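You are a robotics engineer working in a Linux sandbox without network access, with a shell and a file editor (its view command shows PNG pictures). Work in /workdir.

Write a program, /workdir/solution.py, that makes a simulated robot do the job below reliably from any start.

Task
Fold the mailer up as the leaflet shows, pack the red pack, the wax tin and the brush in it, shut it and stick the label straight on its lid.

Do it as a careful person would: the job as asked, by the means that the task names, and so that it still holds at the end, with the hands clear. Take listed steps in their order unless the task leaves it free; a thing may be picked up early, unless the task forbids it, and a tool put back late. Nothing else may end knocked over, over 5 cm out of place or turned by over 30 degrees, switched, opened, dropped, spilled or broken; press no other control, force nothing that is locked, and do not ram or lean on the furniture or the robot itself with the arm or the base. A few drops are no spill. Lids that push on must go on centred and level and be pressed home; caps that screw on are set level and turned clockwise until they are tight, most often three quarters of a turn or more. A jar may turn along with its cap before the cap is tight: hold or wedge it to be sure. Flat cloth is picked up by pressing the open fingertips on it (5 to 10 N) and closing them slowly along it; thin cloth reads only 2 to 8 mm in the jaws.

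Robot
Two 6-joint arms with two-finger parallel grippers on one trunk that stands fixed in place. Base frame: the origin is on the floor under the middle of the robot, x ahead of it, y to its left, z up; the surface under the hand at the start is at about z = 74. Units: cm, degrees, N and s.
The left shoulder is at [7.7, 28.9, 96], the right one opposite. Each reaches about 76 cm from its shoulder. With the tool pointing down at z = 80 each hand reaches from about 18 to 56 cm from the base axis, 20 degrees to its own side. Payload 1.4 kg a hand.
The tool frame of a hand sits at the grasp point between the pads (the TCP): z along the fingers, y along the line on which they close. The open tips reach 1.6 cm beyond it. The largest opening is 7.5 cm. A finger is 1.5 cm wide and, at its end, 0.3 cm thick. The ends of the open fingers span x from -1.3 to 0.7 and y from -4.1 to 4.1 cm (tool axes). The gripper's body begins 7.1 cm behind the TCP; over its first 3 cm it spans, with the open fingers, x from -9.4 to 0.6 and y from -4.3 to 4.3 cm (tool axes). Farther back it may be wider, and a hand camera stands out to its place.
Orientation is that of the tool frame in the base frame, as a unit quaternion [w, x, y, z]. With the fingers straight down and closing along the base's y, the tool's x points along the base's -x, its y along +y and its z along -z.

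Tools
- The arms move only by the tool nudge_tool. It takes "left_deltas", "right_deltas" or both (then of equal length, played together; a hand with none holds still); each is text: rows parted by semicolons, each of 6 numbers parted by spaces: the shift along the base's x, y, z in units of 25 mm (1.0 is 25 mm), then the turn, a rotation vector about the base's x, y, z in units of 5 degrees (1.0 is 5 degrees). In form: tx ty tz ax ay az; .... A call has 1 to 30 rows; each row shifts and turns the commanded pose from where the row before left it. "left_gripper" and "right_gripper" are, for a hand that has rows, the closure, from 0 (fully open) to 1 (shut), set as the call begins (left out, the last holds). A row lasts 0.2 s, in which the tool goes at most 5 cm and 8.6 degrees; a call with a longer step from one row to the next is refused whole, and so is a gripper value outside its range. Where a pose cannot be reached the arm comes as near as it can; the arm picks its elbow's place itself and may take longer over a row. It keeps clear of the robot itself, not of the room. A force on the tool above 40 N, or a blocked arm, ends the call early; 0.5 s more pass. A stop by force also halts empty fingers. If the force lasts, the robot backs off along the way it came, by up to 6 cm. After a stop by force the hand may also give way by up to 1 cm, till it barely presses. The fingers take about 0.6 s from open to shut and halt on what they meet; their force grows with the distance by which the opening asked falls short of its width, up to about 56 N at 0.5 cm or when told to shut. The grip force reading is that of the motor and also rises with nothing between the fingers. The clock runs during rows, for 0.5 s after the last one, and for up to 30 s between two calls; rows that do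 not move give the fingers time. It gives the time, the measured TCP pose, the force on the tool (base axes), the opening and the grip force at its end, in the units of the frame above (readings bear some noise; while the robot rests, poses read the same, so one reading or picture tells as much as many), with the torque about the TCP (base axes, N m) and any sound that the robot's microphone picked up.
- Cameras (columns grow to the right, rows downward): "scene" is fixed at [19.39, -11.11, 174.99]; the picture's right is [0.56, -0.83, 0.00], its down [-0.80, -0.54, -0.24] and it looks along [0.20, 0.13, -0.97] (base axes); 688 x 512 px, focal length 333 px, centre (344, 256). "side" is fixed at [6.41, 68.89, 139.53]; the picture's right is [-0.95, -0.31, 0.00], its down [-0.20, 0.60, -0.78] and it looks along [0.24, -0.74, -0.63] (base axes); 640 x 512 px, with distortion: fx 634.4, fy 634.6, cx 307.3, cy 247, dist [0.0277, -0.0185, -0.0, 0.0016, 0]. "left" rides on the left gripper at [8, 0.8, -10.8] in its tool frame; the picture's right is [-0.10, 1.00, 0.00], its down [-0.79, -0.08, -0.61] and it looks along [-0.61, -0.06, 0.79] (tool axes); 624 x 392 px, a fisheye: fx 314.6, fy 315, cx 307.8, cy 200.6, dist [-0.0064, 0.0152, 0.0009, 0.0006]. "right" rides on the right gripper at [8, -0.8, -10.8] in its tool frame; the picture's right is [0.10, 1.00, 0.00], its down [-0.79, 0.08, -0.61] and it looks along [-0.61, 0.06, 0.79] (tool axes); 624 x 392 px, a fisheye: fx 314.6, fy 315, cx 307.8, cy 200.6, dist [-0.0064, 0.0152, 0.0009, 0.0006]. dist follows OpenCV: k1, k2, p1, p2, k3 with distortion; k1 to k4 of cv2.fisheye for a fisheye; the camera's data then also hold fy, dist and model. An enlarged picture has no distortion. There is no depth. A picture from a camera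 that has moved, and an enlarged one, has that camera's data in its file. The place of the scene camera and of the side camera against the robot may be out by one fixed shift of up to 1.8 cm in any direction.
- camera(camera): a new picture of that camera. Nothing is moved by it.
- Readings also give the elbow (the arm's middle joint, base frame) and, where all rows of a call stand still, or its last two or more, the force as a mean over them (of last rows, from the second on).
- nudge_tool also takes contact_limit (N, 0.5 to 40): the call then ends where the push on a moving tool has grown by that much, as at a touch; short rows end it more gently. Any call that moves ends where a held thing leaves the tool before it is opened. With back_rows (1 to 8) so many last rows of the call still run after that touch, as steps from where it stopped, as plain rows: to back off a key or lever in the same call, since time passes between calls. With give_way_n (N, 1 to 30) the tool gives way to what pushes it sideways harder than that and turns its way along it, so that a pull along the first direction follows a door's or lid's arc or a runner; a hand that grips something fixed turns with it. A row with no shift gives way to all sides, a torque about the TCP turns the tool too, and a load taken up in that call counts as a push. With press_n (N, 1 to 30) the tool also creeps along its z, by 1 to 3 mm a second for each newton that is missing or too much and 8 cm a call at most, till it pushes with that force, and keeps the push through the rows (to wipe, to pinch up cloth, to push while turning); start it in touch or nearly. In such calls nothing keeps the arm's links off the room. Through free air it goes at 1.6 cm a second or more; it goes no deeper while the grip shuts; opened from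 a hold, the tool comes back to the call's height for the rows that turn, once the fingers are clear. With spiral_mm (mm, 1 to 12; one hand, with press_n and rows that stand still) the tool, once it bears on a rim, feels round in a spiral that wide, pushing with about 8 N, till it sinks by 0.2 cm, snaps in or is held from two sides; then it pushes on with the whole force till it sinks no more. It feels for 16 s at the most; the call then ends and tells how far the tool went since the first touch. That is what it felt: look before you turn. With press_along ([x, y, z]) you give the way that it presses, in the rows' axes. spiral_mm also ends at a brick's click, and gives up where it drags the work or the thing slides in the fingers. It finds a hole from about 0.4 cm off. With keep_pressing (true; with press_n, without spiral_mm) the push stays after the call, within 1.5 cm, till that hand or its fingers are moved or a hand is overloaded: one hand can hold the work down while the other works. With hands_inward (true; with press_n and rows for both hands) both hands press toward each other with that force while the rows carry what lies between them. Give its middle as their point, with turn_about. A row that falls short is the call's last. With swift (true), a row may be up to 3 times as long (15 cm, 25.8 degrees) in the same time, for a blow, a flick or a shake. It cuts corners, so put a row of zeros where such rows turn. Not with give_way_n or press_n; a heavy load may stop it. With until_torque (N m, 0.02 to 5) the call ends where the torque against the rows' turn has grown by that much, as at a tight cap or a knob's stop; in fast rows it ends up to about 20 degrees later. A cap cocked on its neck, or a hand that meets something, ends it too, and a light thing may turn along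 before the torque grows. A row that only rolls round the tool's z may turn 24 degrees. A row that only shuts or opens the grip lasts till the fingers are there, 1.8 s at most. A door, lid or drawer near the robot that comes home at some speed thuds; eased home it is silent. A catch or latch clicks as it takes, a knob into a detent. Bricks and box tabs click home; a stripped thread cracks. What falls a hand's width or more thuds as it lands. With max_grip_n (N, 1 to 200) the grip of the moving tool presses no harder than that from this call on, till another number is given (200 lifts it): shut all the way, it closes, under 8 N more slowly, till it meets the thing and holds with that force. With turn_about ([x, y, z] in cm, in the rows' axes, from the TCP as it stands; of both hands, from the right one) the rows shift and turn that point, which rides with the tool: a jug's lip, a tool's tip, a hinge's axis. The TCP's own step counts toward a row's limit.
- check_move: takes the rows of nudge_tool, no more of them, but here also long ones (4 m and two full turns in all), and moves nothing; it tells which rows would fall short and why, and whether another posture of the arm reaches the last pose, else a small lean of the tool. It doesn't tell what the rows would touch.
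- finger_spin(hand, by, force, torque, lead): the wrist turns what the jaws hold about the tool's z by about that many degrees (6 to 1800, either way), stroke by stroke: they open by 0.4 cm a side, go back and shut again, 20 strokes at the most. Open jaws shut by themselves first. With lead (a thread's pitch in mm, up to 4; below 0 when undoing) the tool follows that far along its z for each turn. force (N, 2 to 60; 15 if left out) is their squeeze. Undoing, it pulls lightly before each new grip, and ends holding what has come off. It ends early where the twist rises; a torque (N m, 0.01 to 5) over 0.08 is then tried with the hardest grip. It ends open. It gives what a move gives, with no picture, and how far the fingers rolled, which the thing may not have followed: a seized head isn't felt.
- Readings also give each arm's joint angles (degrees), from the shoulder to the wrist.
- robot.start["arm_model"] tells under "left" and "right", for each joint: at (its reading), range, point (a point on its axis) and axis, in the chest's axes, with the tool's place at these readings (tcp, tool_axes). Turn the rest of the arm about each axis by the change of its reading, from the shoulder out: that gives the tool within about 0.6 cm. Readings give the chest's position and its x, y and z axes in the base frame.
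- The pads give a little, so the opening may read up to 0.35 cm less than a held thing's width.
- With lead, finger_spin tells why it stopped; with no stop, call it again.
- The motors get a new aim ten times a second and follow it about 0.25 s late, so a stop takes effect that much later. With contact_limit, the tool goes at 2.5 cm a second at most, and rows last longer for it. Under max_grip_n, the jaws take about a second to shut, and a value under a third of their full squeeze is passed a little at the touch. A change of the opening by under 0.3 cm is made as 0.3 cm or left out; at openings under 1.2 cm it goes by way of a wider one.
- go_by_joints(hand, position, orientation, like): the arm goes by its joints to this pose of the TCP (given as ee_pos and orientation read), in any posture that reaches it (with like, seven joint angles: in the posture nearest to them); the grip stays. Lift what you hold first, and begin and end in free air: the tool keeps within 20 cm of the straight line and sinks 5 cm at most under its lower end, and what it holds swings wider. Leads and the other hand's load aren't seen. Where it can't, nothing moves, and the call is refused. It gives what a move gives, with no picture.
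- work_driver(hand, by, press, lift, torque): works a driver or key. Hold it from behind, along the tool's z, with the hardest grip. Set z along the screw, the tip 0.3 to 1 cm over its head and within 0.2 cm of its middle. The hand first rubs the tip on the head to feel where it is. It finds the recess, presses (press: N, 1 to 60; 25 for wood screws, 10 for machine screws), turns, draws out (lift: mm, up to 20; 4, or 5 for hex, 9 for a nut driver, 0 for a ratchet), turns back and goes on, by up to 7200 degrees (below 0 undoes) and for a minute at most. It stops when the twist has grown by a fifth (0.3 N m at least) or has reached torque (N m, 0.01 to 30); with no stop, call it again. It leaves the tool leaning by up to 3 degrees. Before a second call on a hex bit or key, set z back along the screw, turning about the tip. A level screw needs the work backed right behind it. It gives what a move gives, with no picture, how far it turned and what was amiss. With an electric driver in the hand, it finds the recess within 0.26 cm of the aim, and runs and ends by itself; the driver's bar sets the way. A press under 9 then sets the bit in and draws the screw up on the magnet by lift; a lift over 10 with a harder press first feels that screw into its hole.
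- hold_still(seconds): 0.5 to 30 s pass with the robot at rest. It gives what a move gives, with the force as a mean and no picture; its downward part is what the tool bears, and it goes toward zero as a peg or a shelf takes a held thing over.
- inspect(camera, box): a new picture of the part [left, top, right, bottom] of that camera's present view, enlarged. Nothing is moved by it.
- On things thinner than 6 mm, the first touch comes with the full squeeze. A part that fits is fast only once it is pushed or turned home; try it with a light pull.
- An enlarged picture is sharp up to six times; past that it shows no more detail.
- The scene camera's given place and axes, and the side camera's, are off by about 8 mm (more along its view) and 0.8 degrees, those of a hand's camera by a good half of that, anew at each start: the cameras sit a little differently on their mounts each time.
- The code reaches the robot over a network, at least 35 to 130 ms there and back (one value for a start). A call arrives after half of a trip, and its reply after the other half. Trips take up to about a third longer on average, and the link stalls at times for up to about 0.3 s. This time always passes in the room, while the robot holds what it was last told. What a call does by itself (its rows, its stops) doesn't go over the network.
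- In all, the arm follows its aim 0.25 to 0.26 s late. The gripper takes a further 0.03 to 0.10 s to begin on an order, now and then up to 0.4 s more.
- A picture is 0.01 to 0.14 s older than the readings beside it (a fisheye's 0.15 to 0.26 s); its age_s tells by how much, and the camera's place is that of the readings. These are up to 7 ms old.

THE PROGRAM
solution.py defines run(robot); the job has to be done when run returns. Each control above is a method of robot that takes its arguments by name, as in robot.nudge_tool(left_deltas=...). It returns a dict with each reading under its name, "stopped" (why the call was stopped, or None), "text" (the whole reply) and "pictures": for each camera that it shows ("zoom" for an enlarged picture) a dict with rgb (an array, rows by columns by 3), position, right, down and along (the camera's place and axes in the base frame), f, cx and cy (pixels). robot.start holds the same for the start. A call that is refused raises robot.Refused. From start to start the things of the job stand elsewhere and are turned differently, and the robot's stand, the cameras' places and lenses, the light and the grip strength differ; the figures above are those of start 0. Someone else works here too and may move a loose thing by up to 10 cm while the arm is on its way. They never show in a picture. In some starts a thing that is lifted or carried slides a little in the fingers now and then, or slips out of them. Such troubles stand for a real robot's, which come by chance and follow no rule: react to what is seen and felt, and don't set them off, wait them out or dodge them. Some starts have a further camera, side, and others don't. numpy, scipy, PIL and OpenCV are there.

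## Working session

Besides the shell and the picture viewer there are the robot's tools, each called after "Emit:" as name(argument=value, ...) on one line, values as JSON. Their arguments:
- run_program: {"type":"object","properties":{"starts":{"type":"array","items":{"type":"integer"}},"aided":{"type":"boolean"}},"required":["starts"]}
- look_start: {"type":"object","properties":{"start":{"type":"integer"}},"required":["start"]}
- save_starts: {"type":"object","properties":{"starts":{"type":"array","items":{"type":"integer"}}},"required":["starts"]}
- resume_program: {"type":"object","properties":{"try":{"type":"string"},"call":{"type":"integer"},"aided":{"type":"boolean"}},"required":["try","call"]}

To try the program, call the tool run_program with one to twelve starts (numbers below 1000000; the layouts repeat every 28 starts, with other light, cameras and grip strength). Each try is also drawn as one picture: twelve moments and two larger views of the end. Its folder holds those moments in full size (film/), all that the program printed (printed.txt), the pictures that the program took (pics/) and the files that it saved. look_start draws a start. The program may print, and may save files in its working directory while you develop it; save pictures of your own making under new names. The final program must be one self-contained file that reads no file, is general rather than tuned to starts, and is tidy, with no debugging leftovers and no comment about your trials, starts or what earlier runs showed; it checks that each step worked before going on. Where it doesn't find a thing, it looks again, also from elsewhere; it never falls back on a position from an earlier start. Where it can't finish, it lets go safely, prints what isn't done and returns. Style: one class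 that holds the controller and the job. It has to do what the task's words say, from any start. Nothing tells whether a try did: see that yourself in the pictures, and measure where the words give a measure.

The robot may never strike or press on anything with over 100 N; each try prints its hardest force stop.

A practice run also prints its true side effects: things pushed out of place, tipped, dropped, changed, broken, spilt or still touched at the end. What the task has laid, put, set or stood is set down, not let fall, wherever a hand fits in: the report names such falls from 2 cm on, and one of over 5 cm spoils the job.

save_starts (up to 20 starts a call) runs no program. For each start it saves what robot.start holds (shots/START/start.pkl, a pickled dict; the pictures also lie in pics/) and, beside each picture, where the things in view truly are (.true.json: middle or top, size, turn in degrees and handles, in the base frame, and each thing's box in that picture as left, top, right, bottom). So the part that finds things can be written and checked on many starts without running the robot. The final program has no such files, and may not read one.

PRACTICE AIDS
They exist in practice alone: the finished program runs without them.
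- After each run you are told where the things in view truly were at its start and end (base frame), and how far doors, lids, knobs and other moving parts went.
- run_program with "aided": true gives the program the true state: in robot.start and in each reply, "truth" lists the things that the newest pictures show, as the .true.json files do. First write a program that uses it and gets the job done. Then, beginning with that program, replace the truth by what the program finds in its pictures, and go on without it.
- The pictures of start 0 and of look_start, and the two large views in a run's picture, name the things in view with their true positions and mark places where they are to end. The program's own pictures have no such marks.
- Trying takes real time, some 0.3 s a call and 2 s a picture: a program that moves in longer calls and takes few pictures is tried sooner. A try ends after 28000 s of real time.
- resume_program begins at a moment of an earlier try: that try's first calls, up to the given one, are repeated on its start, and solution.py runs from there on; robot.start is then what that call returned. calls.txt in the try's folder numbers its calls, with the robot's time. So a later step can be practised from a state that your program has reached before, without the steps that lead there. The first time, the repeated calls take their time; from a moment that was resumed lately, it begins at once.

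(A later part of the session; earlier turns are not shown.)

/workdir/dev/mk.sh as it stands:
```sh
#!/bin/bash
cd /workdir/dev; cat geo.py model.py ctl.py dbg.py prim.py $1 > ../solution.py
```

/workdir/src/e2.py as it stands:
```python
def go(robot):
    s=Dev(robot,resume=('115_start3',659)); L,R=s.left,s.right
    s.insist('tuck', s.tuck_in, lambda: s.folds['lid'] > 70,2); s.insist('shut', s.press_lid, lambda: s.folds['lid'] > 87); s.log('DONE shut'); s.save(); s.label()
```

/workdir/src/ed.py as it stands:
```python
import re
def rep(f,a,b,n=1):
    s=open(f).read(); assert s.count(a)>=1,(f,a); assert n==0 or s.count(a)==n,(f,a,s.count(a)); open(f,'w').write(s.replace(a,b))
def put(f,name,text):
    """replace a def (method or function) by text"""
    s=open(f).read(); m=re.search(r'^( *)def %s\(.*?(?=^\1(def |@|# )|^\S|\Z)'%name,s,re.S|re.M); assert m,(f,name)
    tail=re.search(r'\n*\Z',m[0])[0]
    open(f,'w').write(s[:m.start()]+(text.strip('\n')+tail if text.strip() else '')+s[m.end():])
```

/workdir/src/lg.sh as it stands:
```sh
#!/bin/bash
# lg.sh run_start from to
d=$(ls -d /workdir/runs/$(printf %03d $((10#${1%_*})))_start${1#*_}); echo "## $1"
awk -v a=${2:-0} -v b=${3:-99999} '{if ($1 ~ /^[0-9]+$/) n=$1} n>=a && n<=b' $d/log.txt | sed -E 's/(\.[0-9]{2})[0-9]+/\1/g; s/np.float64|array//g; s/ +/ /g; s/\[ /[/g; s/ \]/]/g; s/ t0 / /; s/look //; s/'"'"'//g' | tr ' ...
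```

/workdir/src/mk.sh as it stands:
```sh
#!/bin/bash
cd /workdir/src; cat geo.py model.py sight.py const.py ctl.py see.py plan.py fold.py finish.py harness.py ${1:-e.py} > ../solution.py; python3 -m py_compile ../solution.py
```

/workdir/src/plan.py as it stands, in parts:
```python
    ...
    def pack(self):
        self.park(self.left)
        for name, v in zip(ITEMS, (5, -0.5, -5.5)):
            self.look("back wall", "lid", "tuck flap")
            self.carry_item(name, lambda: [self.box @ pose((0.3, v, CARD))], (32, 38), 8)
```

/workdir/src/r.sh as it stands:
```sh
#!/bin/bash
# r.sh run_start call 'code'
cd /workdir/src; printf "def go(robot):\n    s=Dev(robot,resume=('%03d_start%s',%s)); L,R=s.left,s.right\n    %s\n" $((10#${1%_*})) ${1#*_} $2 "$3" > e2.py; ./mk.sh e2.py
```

```bash
cd /workdir/src; cat fold.py
```

```text
    # Moves on the mailer, all in its own frame

    def insist(self, what, step, done, tries=4):
        """Repeat a step till its check holds."""
        for _ in range(tries):
            if done():
                return
            try:
                step()
            except Trouble:
                self.withdraw()
                self.look()
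        if not done():
            raise Trouble(what)

    def let_go(self, arm, width=3.5, back=0.0, up=0.0):
        self.go(arm, self.where(arm), rest=0)
        self.jaws(arm, width)
        self.go(arm, pose(up * UP) @ self.aimed(arm) @ pose(-back * UP))

    def withdraw(self):
        for move in (lambda arm: self.let_go(arm, max(3.0, arm.width + 1), 2, 4), self.stand_by):
            for arm in self.arms.values():
                try:
                    move(arm)
                except Trouble:
                    self.take(self.robot.nudge_tool(**{arm.name + "_deltas": ";".join(["0 %.1f 0.6 0 0 0" % (0.2 * arm.side)] * 3)}))
                    arm.command, arm.aim = read_pose(self.reply, arm.name), arm.angles.copy()

    def stand_by(self, arm):
        """Put a hand beside the mailer, where its camera overlooks it."""
        self.travel(arm, pose((max(self.box[0, 3], 34), self.box[1, 3] + 20 * arm.side, TABLE + 19), lean(arm, 80, 15)))

    def overlook(self, *names):
        for arm in self.arms.values():
            self.stand_by(arm)
        self.look(*names)

    def slide(self, place):
        """Slide the blank, or the shut mailer, to a place under the fingertips of both hands."""
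        flat, angles = [(0.5, 14.5, 0.4)], (60, 22, 8)
        if self.folds["lid"] > 60:
            flat, angles = [(0, 8.5, LID + 0.1)], (20, 18, 8)
        elif max(self.folds.values()) < 20:
            flat += [(9, 12.5, 0.4), (18, 12, 0.4)]
        points = {name: min((vec(u, arm.side * v, z) for u, v, z in flat), key=lambda point: abs(carry(self.box, point)[0] - 34))
                  for name, arm in self.arms.items()}

        def spots(height=0):
            return {name: self.at(points[name] + height * UP, lean(arm, *angles), (0.3, 0, 1.55)) for name, arm in self.arms.items()}

        for name, goal in spots(2.5 + self.folds["base"] / 9).items():
            self.travel(self.arms[name], goal, 0, max_grip_n=200)
        self.move(spots(), 3, dict.fromkeys(HANDS, -10 * UP))
        start = place_of(self.box)
        place = place + np.clip(place - start, (-1.3, -1.3, 0), (0, 1.3, 0))
        for stage in np.linspace(start, place, int(np.abs(place - start) @ vec(0.2, 0.2, 0.05)) + 2)[1:]:
            self.box = on_table(*stage)
            self.urge(spots(), 8, (1, 1, 0), 2)
        self.urge(spots(), 8, (1, 1, 0), 3)
        self.log('slid', place)
        self.move({name: pose(0.6 * UP) @ self.where(arm) for name, arm in self.arms.items()}, 3, rest=0)
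        self.move(spots(9))
        self.look()

    def pin(self, arm, u, v, force, angles=(90, 20), width=0):
        """Hold the blank down under the fingertips."""
        spot = self.at((u, arm.side * v, 0.5), lean(arm, *angles))
        self.travel(arm, pose(UP * (1.5 + (5.65 - u) * max(0, self.folds["base"]) / 45)) @ spot, width, max_grip_n=200)
        self.go(arm, spot, 3, force)

    def nip(self, arm, name, along, rotation):
        """Lift a flat flap off the table: pinch it between its edge and its hinge, and tip the hand inward."""
        panel = PANELS[name]
        width, inward = panel.length + 1.25, -np.sign(rotation[:, 1] @ panel.out)
        inner, outer = vec(0.5, inward * width / 2, 1.6), vec(0.5, -inward * width / 2, 1.6)

        def spot(distance, z, tilt, tip=inner):
            return self.at(beside(panel, along, distance, z), turn(-panel.axis * tilt) @ rotation, tip)

        def felt(tip):
            point = carry(inverse(self.box) @ self.where(arm), tip)
            return (point - panel.point) @ panel.out, point[2]

        wanted = aim = next(self.nip_places[name])
        self.travel(arm, spot(panel.length + 1, 3, 8, outer), width, max_grip_n=200)
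        self.go(arm, spot(panel.length + 1, 0.8, 8, outer), within=0.25)
        self.go(arm, spot(panel.length + 1, -0.2, 8, outer), 3, 5)
        table = felt(outer)[1]
        for _ in range(4):
            self.go(arm, spot(aim, table + 0.9, -1), 3)
            self.go(arm, spot(aim, table + 0.2, -1), 3, 6)
            landed, card = felt(inner)
            self.log('touch', aim, landed, card - table)
            if abs(landed - wanted) < 0.22:
                break
            aim += 0.8 * (wanted - landed)
        self.go(arm, spot(aim, card - 0.1, np.degrees((card - table) / width)), 3, 20)
        self.log('nip', name, felt(inner)[0])
        self.go(arm, self.aimed(arm), press=20, grip=panel.length - 0.25, max_grip_n=8, rest=5)
        pivot = carry(self.aimed(arm), (0.5, inward * arm.width / 2, 1.6))
        self.go(arm, [about(pivot, self.box[:3, :3] @ panel.axis * tilt) @ self.aimed(arm) for tilt in np.linspace(6, 39, 6)], press=12, rest=0)
        self.jaws(arm, 7.5)
        self.rise(arm, 2)
        self.go(arm, spot(aim, 8, 0))

    def sweep_ear(self, arm):
        """With the blank held down, get a fingertip under a raised back ear and lay it right over."""
        name, other = arm.name + " back ear", self.other(arm)
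        panel = PANELS[name]

        def spot(x, z, roll):
            return self.at(beside(panel, (8.5, 0), x, z + 0.3 + roll / 250), lean(arm, 0, 25, roll))

        rising = [(panel.length - 0.7, 0.5)] + [panel.length * cos_sin(angle) - (0.8, 0.5) for angle in (20, 35, 50, 65, 78)]
        rising = rising[min(3, int(max(0, self.folds[name] - 20) / 15)):]
        laying = [spot(*(3.65 * cos_sin(angle) + (0, 0.5)), 5) for angle in np.linspace(110, 174, 5)]
        self.travel(arm, spot(rising[0][0] + 1.9, 4, 30), 0, max_grip_n=200)
        self.pin(other, 2.5, 8, 16, (50, 26, 8))
        self.go(arm, spot(rising[0][0] + 1.9, rising[0][1] - 0.1, 30), within=0.2)
        self.go(arm, [spot(*point, 30) for point in rising] + [spot(-0.6, 3.65, 18)] + laying, 5)
        self.go(arm, laying[-1], press=2 + 5 * (self.folds[name] > 60), rest=3)
        self.go(arm, laying[::-1] + [spot(2.5, 4, 5), spot(3, 9, 5)])
        self.rise(other, 9)

    def fold_back_ear(self, arm):
        name = arm.name + " back ear"

        def step():
            self.arrange("back ears")
            if self.folds[name] < 6:
                self.stand_by(self.other(arm))
                self.nip(arm, name, (8, 0), lean(arm, 0, 10))
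            else:
                self.sweep_ear(arm)
            self.look(name)

        self.insist("the %s is not folded" % name, step, lambda: self.folds[name] > 82, 8)

    def reach_of(self, arm, spot, tilts):
        """The last of the tilts at which the arm still reaches `spot(tilt)` with some to spare."""
        angles, last = arm.aim, tilts[0]
        for tilt in tilts:
            angles, miss = solve(arm, spot(tilt + 3), angles)
            if miss > 0.1 or angles[2] > max(152, arm.aim[2]) or clearance(arm.side, spot(tilt), 1, CHEST) < 2:
                break
            last = tilt
        return last

    def sweep_front(self, arm):
        """Hook one finger under the raised front wall and stand it up; with the other finger on the base, lay it right over."""
        other, panel = self.other(arm), PANELS["front wall"]

        def spot(x, z, tilt, finger=3.75):
            return self.at(beside(panel, (0, 3 * arm.side), x, z + CARD), turn((0, tilt, 0)) @ lean(arm, 90, 28), (0.5, -arm.side * finger, 1.6))

        rising = [(4.9, 0.05, -25), (3.6, 2, -25), (2.3, 3.2, -20), (0.8, 3.9, -10), (-0.5, 4.2, 0)]
        rising = rising[int(np.clip((self.folds["front wall"] - 15) / 20, 0, 3)):]
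        x, z, tilt = rising[0]
        self.travel(arm, spot(x + 2.2, z + 3, tilt), 7.5, max_grip_n=200)
        self.pin(other, 2.7, 8, 22, (90, 34), 4.2)
        self.go(arm, spot(x + 2.2, z, tilt), within=0.2)
        self.go(arm, [spot(*point) for point in rising], 5, (2, 0, 0), rest=0)
        self.urge({arm.name: spot(*rising[-1])}, 7, (1, 1, 0), 3)
        top = self.reach_of(arm, lambda tilt: spot(-7.3, 0, tilt, -3.75), range(22, 35, 3))
        self.urge({arm.name: spot(-7.3, 0.8, top, -3.75)}, 7, (1, 1, 0), 3)
        self.go(arm, spot(-7.3, -0.1, top, -3.75), 3, (3, 0, -24))
        landed = carry(inverse(self.box) @ self.where(arm), (0.5, arm.side * 3.75, 1.6))[0] + 5.65
        self.peek('stood %.1f %d' % (landed, top))
        if landed < 6.4:
            raise Trouble("the front wall did not give way")
        self.go(arm, spot(-landed, -0.1, top, -3), 2, (5, 0, -24), 6, max_grip_n=25)
        self.rise(other, 9)
        for width in (5, landed - 3.6):
            self.go(arm, spot(-landed, -0.1, top - 2, -width / 2), 2, (5, 0, -24), width, rest=4)
        self.go(arm, spot(-landed, -0.1, 22, -3.75), 4, 10, 7.5)
        self.go(arm, [spot(0.5, 4, 20), spot(2, 4.5, 0), spot(2, 9, 0)], 6)

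    def front_spot(self, arm, z, tilt):
        return self.box @ about(PANELS["front wall"].point, (0, tilt, 0)) @ tip_at((-5.65, arm.side * 5.2, z), lean(arm, 90, 35))

    def held(self, arm, least, most):
        self.log('held', arm.name, arm.width)
        if not least < arm.width < most:
            raise Trouble("the %s hand does not hold what it should" % arm.name)

    def fold_front_wall(self):
        def step():
            self.prepare_front()
            arm = self.right if self.box[1, 3] > -2 else self.left
            self.stand_by(self.other(arm))
            if self.folds["front wall"] < 8:
                self.nip(arm, "front wall", (0, 6.5 * arm.side), lean(arm, 90, 18))
            else:
                self.sweep_front(arm)
            self.look("front wall")

        self.insist("the front wall is not folded", step, lambda: self.folds["front wall"] > 73, 10)

    def fold_front_ear(self, arm):
        """While the other hand holds the front wall, wrap its ear around with one finger and pinch the fold."""
        name, other = arm.name + " front ear", self.other(arm)

        def spot(u, v, z=2.6):
            return self.at((u, arm.side * v, z), lean(arm, 90, 40), (-1, arm.side * 2.3, 1.55))

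        def step():
            self.prepare_front()
            self.travel(arm, spot(-8.5, 11.8, 10), 4.6, max_grip_n=200)
            self.travel(other, self.front_spot(other, 9, -6), 4, max_grip_n=200, within=0.25)
            self.go(other, self.front_spot(other, 3.2, -6))
            self.jaws(other, 0, 30)
            self.held(other, 0.1, 0.7)
            self.go(other, self.aimed(other), press=3)
            self.go(arm, spot(-8.5, 11.8), within=0.3)
            self.go(arm, [spot(-5, 11.8), spot(-3.2, 11.2), spot(-2.7, 9.5), spot(-3, 7.8), spot(-3.3, 6.9)], 5)
            self.jaws(arm, 0, 20)
            self.held(arm, 0.38, 1.6)
            self.folds[name] = 95
            self.jaws(arm, 4.6)
            self.go(arm, [spot(-2.9, 9), spot(-2.9, 11.2), spot(-2.9, 11.2, 10)], 8)
            self.go(other, self.front_spot(other, 3.2, 5), 4, (1, 0, -5))
            self.let_go(other, up=8)
            self.look("front wall")

        self.insist("the %s is not folded" % name, step, lambda: self.folds[name] > 82)

    def ear_spot(self, arm, wall, ear, level):
        """The pose of a hand on a back ear at these angles; it points straight down where the wall stands at `level`."""
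        name = arm.name + " back ear"
        upright = panel_frame(name, {"back wall": level, name: 90})
        grasp = inverse(self.box @ upright) @ self.at(carry(upright, (8.4, arm.side * 12.4, 0.15)), lean(arm))
        return self.box @ panel_frame(name, {"back wall": wall, name: ear}) @ grasp

    def take_ear(self, arm, pitch):
        """Take a back ear as a handle, at this pitch or the least that can be reached; gives the `level` of the hold."""
        for level in self.folds["back wall"] - pitch - np.arange(0, 40, 3):
            spot = self.ear_spot(arm, self.folds["back wall"], np.clip(self.folds[arm.name + " back ear"], 80, 94), level)
            angles = self.postures(arm, pose(4 * UP) @ spot, 0.1)
            if angles is not None and angles[2] > 35:
                break
        self.travel(arm, pose(4 * UP) @ spot, 4, max_grip_n=200, within=0.25)
        self.go(arm, spot, 6)
        self.jaws(arm, 0)
        self.log('level', level)
        self.held(arm, 0.1, 0.7)
        return level

    def turn_back(self, arm, angle, level, press=4):
        self.go(arm, [self.ear_spot(arm, stage, 88, level) for stage in np.linspace(self.folds["back wall"], angle, 8)[1:]], 4, press)
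        self.folds["back wall"] = angle - 3

    def crease_back(self, arm):
        """While the other hand pins the blank, turn the back wall up by its ear as far as this arm can, and ease it back."""
        level = self.take_ear(arm, -26)
        top = self.reach_of(arm, lambda angle: self.ear_spot(arm, angle, 88, level), np.linspace(level + 10, min(92, level + 49), 16))
        self.turn_back(arm, top, level)
        self.peek('top')
        self.turn_back(arm, 0.6 * top, level)
        self.let_go(arm, 3.5, 2, 4)
        self.stand_by(arm)
        self.look()

    def wall_spot(self, arm, u, z, pitch):
        return self.at((u, arm.side * 9.4, z), lean(arm, 0, pitch))

    def stand_back(self, arm):
        """Stand the back wall up hand over hand, and end with this hand holding it just short of upright."""
        other, angle = self.other(arm), 87
        self.stand_by(other)
        self.pin(arm, -2.5, 14.5, 8)
        self.look()
        level = self.take_ear(other, -14)
        self.turn_back(other, min(level + 48, 64), level)
        self.rise(arm, 9)
        self.look()
        level = self.take_ear(arm, self.folds["back wall"] - 50)
        self.let_go(other, 3.5, 5, 2)
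        for _ in range(4):
            self.turn_back(arm, angle, level)
            self.look()
            miss = 87 - self.folds["back wall"]
            self.log('miss', angle, miss)
            if abs(miss) < 1.5:
                break
            angle += np.clip(miss, -5, 5)

    def square_up(self, arm):
        """Bring the front and back walls upright, and end with this hand pinching the two ears on its side, its tips on the base."""
        other, spot = self.other(arm), partial(self.wall_spot, arm, pitch=40)
        self.stand_back(other)
        self.travel(arm, spot(-1.5, 9), 3.5, max_grip_n=200, within=0.25)
        self.go(arm, spot(-1, 3), 6, within=0.2)
        self.jaws(arm, 0, 10)
        self.urge({arm.name: spot(-0.6, 1.3)}, 8, rounds=4)
        self.let_go(arm, 2.4)
        self.look("front wall")
        self.go(arm, spot(0.4, 0.8 + np.clip(0.09 * (86 - self.folds["front wall"]), 0, 1.2)), 6, within=0.2)
        self.jaws(arm, 0, 7)
        self.go(arm, spot(0.4, 0.7), 3, 10)
        self.jaws(arm, 0)
        self.held(arm, 0.1, 0.7)
        self.let_go(other, 3.5, 5, 2)
        self.stand_by(other)
        self.look("front wall")

    def side_spot(self, arm, v, z, roll, pitch=32, u=-1.3, width=0.0):
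        return self.at((u, arm.side * v, z), lean(arm, 0, pitch, roll), (0.3, arm.side * width / 2, 1.55))

    def curl_side(self, arm):
        """The other hand tilts the mailer by its far side; this one scoops the flat side up and curls it over the ears."""
        other, spot = self.other(arm), partial(self.side_spot, arm)
        hold = self.aimed(other)
        self.travel(arm, spot(24.5, 4, 42, 10), 0, max_grip_n=200)
        self.go(arm, spot(24.5, 1.2, 42, 10), within=0.25)
        self.go(other, self.box @ about(vec(0, other.side * 10, 0), (9 * arm.side, 0, 0)) @ inverse(self.box) @ hold, 3)
        self.go(arm, [spot(20.5, 1.4, 42, 10), spot(20.3, 3.5, 42, 10)], 5)
        self.go(other, hold, press=8)
        self.go(arm, [spot(18, 7.3, 42, 12), spot(14.5, 9.9, 38, 25), spot(10, 11.6, 35), spot(7, 10.8, 25), spot(5, 8.5, 18)], 5)
        self.go(arm, [spot(v, z, 18) for v, z in ((4.4, 6.6), (4.4, 5.3), (4.9, 4.2), (5.6, 3.3))], 4, 2)
        self.peek('curled')
        self.go(arm, [spot(4.9, 4.5, 18), spot(5, 8, 18), spot(9, 10.5, 25), spot(17, 10.5, 30, 20), spot(21, 9, 35, 16)], 6)

    def jaw_spot(self, arm, v, z, roll, width=1.0):
        return self.side_spot(arm, v, z, roll, 16 if v > 15 else 24, -1.2 - width / 4, width)

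    def clamp_side(self, arm):
        """Stand a curled side up with one finger, and bring its inner wall down with the other."""
        jaw = partial(self.jaw_spot, arm, width=5)
        self.travel(arm, jaw(21, 7, 35), 5, max_grip_n=200)
        self.go(arm, jaw(17, 4, 35), within=0.25)
        self.go(arm, [jaw(13.5, 4.2, 35), jaw(11.2, 5, 30), jaw(9.9, 4.6, 20)], 5)
        for width, z in ((4.7, 4.2), (3.9, 3.3), (2.9, 2.7), (2, 2.2)):
            self.urge({arm.name: jaw(10, z, 0, width=width)}, 8, rounds=3, grip={arm.name: width}, max_grip_n=14)

    def seat_tabs(self, arm):
        """Squeeze the foot of the inner wall over the slots, and draw it down till its tabs click."""
        for force in (28, 36, 45):
            self.go(arm, self.jaw_spot(arm, 10, 1.7, 10), 3, grip=1.8, max_grip_n=force)
            self.jaws(arm, 0, force)
            self.held(arm, 0.6, 3)
            self.go(arm, self.jaw_spot(arm, 10, 1.7, -6), 3, grip=0, rest=4)
            self.log('squeezed', arm.width)
            self.jaws(arm, 0, force / 2 if arm.width < 1.3 else force)
            self.go(arm, self.jaw_spot(arm, 10, 0.7, -1), 3, 0.55 * force, rest=4)
            if self.clicked:
                break
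            self.peek('no click')

    def fold_side(self, arm):
        """While the other hand holds the far side, roll this side over its ears till its tabs are home."""
        parts, self.clicked = [arm.name + part for part in (" outer wall", " wall top", " inner wall")], False
        for _ in range(4):
            with suppress(Trouble):
                if self.folds[parts[0]] < 40:
                    self.curl_side(arm)
                    self.folds.update(zip(parts, (50, 50, 15)))
                if self.folds[parts[0]] < 80:
                    self.clamp_side(arm)
                else:
                    self.straddle(arm)
                self.folds.update(zip(parts, (90, 81, 99)))
                self.seat_tabs(arm)
            self.let_go(arm, 4, up=8)
            self.stand_by(arm)
            self.look(*parts[:1 if self.clicked else 3])
            for force in (16, 28):
                if self.folds[parts[0]] > 80 and not self.clicked:
                    self.press_ridge(arm, force)
            if self.folds[parts[0]] > 80 and self.clicked:
                self.folds.update(zip(parts, (90, 81, 99)))
                self.let_go(self.other(arm), 3.5, 3, 5)
                self.stand_by(self.other(arm))
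                return self.look()
        raise Trouble("the %s side is not locked" % arm.name)

    def straddle(self, arm):
        self.travel(arm, self.wall_spot(arm, -2, 9, 30), 4, max_grip_n=200, within=0.25)
        self.go(arm, self.wall_spot(arm, -0.7, 2.6, 30), 6)

    def press_ridge(self, arm, force):
        self.travel(arm, self.at((-1.4, arm.side * 9.3, 9), lean(arm, 90, 8)), 2.5, max_grip_n=200)
        self.go(arm, pose(-1.5 * UP) @ self.aimed(arm), within=0.2)
        self.go(arm, pose(-0.8 * UP) @ self.aimed(arm), 3, force)
        self.rise(arm, 4)
        self.stand_by(arm)

    def take_side(self, stage):
        """Take the finished right side, draw the mailer to its place for a stage and hold it down there."""
        arm, place = self.right, self.make_room(stage)
        self.straddle(arm)
        self.jaws(arm, 0)
        self.held(arm, 0.5, 1.5)
        grasp, stages = inverse(self.box) @ self.aimed(arm), np.linspace(place_of(self.box), place, 5)
        self.box = on_table(*place)
        self.go(arm, [on_table(*stage) @ grasp for stage in stages], 5, 1)
        self.go(arm, self.aimed(arm), press=8)
        self.look()

    def prepare_front(self):
        """Bring the front wall into reach; if the leaflet leaves no room for that, crease the back wall so that the lid stands up."""
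        for _ in range(3):
            wall, cramped = self.folds["back wall"], self.choose_place("front")[0] > 4
            if self.folds["base"] < 8 and (wall > 31 or wall < 5 and not cramped):
                break
            self.arrange("back wall")
            arm = self.right if self.box[1, 3] > 0 else self.left
            self.stand_by(arm)
            self.pin(self.other(arm), 0, 14.5, 6, (80, 20))
            self.look()
            self.crease_back(arm)
            self.rise(self.other(arm), 9)
        self.arrange("front")

    def arrange(self, stage):
        for _ in range(3):
            place = self.make_room(stage)
            if np.allclose(place, place_of(self.box)):
                break
            self.slide(place)

    def fold_up(self):
        for arm in self.arms.values():
            self.fold_back_ear(arm)
        self.fold_front_wall()
        for arm in self.arms.values():
            self.fold_front_ear(arm)
        self.arrange("right side")
        self.square_up(self.left)
        self.fold_side(self.right)
        self.take_side("left side")
        self.fold_side(self.left)
```

```bash
cd /workdir/src; cat > p_.py <<'EOF'
from ed import *
rep('plan.py', """(32, 38), 8)
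""", """(32, 38), 8)
            del self.things[name]
""")
EOF
python3 p_.py; ./r.sh 115_3 659 "[s.things.pop(n,None) for n in ITEMS]; s.tuck_in(); s.insist('shut', s.press_lid, lambda: s.folds['lid'] > 87); s.log('DONE shut'); s.save(); s.label()"
```

```text
(no output)
```

Emit:
resume_program(try="115_start3", call=659, aided=true)

```text
start 3: the program ran to its end; ended at 1220 s after 104 calls; force stops 0; side effects: so mailer lid is still touched; so mailer right dust is still touched; picture: runs/118_start3/film.png
truly, at the start (base frame, cm): mailer middle [42.1, 8.6, 74.2], turned -94.0 degrees; red pack middle [34.1, -25.9, 74.8], turned -70.0 degrees; mailer inside top [42.5, 8.6, 74.3], turned -94.0 degrees; wax tin middle [60.7, -16.7, 74.8], turned -27.0 degrees; brush middle [45.8, -23.2, 74.9], turned 109.0 degrees; label middle [43.4, 37.8, 81.5], turned -65.0 degrees; mailer front wall middle [33.3, 9.3, 74.2], turned to 0.0 degrees (shut 90.0, open 0.0); mailer left front ear middle [34.3, 21.2, 74.2], turned to -0.0 degrees (shut 90.0, open 0.0); mailer right inner wall middle [40.6, -11.2, 74.2], turned to 0.0 degrees (shut 90.0, open 0.0); mailer right front ear middle [32.5, -2.7, 74.2], turned to -0.0 degrees (shut 90.0, open 0.0); mailer right wall top middle [40.8, -7.8, 74.2], turned to 0.0 degrees (shut 90.0, open 0.0); mailer right outer wall middle [41.1, -4.3, 74.2], turned to -0.0 degrees (shut 90.0, open 0.0); mailer left outer wall middle [43.1, 21.6, 74.2], turned to -0.0 degrees (shut 90.0, open 0.0); mailer left wall top middle [43.3, 25.1, 74.2], turned to 0.0 degrees (shut 90.0, open 0.0); mailer left inner wall middle [43.6, 28.5, 74.2], turned to 0.0 degrees (shut 90.0, open 0.0); mailer right back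 ear middle [49.8, -4.0, 74.1], turned to 0.0 degrees (shut 90.0, open 0.0)
truly, at the end (base frame, cm): mailer middle [42.5, -5.0, 74.2], turned -89.0 degrees; red pack middle [41.1, 0.2, 75.2], turned -83.0 degrees; mailer inside top [42.9, -4.9, 74.3], turned -89.0 degrees; wax tin middle [41.4, -4.6, 75.2], turned -20.0 degrees; brush middle [41.8, -10.0, 75.2], turned 90.0 degrees; label middle [43.4, 37.8, 81.5], turned -65.0 degrees; mailer right lid wing middle [43.6, -11.3, 83.6], turned to 172.0 degrees (shut 90.0, open 0.0); mailer right wall top middle [42.7, -14.5, 80.5], turned to 81.5 degrees (shut 90.0, open 0.0); mailer right inner wall middle [42.7, -14.1, 77.5], turned to 97.8 degrees (shut 90.0, open 0.0); mailer right outer wall middle [42.7, -14.8, 77.3], turned to 89.6 degrees (shut 90.0, open 0.0); mailer lid middle [43.7, -4.9, 83.8], turned to 51.9 degrees (shut 90.0, open 0.0); mailer tuck flap middle [36.9, -5.1, 85.6], turned to 67.7 degrees (shut 90.0, open 0.0); mailer back wall middle [48.1, -4.8, 77.3], turned to 90.9 degrees (shut 90.0, open 0.0); mailer front wall middle [36.8, -5.1, 77.3], turned to 89.3 degrees (shut 90.0, open 0.0); mailer left lid wing middle [42.0, 3.4, 82.0], turned to 98.1 degrees (shut 90.0, open 0.0); mailer left wall top middle [42.2, 4.6, 80.5], turned to 80.2 degrees (shut 90.0, open 0.0)
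truly, parts that move: mailer front wall turns from 90 (shut) to 0 (open) degrees: 0 at the start, 0 to 89.5 on the way, 89.3 at the end; mailer left front ear turns from 90 (shut) to 0 (open) degrees: -0 at the start, -0 to 89.5 on the way, 89.5 at the end; mailer right inner wall turns from 90 (shut) to 0 (open) degrees: 0 at the start, 0 to 97.8 on the way, 97.8 at the end; mailer right front ear turns from 90 (shut) to 0 (open) degrees: -0 at the start, -0 to 89.5 on the way, 89.5 at the end; mailer right wall top turns from 90 (shut) to 0 (open) degrees: 0 at the start, 0 to 81.5 on the way, 81.5 at the end; mailer right outer wall turns from 90 (shut) to 0 (open) degrees: -0 at the start, -0 to 89.6 on the way, 89.6 at the end; mailer left outer wall turns from 90 (shut) to 0 (open) degrees: -0 at the start, -0 to -0 on the way, -0 at the end; mailer left wall top turns from 90 (shut) to 0 (open) degrees: 0 at the start, 0 to 80.2 on the way, 80.2 at the end
FAILED Trouble('the tuck flap does not go in') [('go', 1943), ('tuck_in', 1712)]
{'nudge_tool': 139.0, 'inspect': 3.1, 'camera': 38.2, 'tr': 1} 5
```

```bash
cd /workdir/src; ./lg.sh 118_3; cat v2.py
```

```text
## 118_3
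664 [41.2 -4.5 6.8] L=49 TF?27/32|668 t36 [-0. 0.5 -0.2] 7.0 0.49 [41.2 -4.5 6.8] TF=42|671 t55 [-0.1 0.5 0.2] 7.0 0.49 [41.2 -4.5 6.8] L=52 TF=51|674 t74 [-0.1 0.4 0.5] 7.03 0.49 [41.5 -4.6 6.8] TF=63|677 t93 [0.1 -0.1 0.9] 7.03 0.49 [42.4 -5.1 4.8] L=54 TF=69|680 t112 [-0.1 -0.3 1.] 7.03 0.49 [42.8 -5.2 3.8] TF=81|683 l56 [0.7 -0.1 1.] 7.03 0.49 [43.4 -5.5 2.8] L=59|686 l62 [0.7 -0.1 0.8] 7.03 0.49 [43.6 -5.5 1.8] L=66 TF=77|689 l68 [0.7 -0.1 0.7] 7.03 0.49 [43.8 -5.6 0.8] L=72 TF=72|694 [43. -5.3 2.8] TF=43 TF?38/43|698 [42.7 -4.8 2.8] L=52 TF?38/43|702 t48 [-0.1 0.5 -0.2] 7.0 0.49 [42.7 -4.7 2.8] TF=59|705 t64 [0.1 0.5 0.1] 7.03 0.49 [42.7 -4.8 2.8] TF=73|708 t80 [-0.5 0.3 0.] 7.03 0.49 [42.7 -4.8 2.8] TF=82|711 t96 [-0.4 0.2 0.] 7.03 0.49 [42.8 -4.8 2.8] TF=97|714 t112 [-0.1 0.1 0.2] 7.03 0.49 [43.3 -4.9 1.8] TF=108|717 l58 [0.5 0.2 0.2] 7.03 0.49 [43.8 -5.2 0.8] L=58|720 l63 [0.5 0.1 0.1] 7.03 0.49 [43.8 -5.3 0.8] L=63 TF=106|723 l68 [0.7 0.1 0.2] 7.03 0.49 [43.9 -5.3 -0.2] t1 L=68|728 [43.3 -5.2 1.8] TF=104 TF?87/104|732 [43. -4.7 1.8] L=52 TF=60|736 t66 [-0.4 0.5 -0.7] 7.03 0.49 [43. -4.7 1.8] TF=81|739 t77 [-0.2 0.6 -0.5] 7.03 0.49 [43. -4.7 1.8] TF=90|742 t89 [-0.2 0.4 -0.5] 7.03 0.49 [43. -4.7 1.8] TF=100|745 t100 [-0.2 0.4 -0.3] 7.03 0.49 [43.1 -4.7 1.8] TF=106|748 t112 [0. 0.4 -0.2] 7.03 0.49 [43.3 -4.8 0.8] TF=116|751 l57 [0.6 0.4 -0.2] 7.03 0.49 [43.7 -5.1 -0.2] L=58|754 l62 [0.8 0.3 -0.] 7.03 0.49 [43.8 -5.1 -0.2] t1 L=63|757 l68 [0.8 0.3 0.1] 7.03 0.49 [43.9 -5.1 -0.2] t1 L=68|762 [43.3 -5.2 0.8] TF=104 TF?86/104| Trouble the tuck flap does not go in go|
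# v2.py run cols scale n n n ...
from lib import *
a=sys.argv[1:]; ims=[]
for d in recs(a[0]):
    if str(d['n']) in a[3:]:
        im=mk(d).picture['rgb'].copy(); im=(255*(im/255.)**.7).astype(np.uint8); cv2.putText(im,'%d %s'%(d['n'],d['name']),(5,25),0,.9,(255,255,0),2); ims.append(im)
show(ims,int(a[1]),float(a[2]))
```

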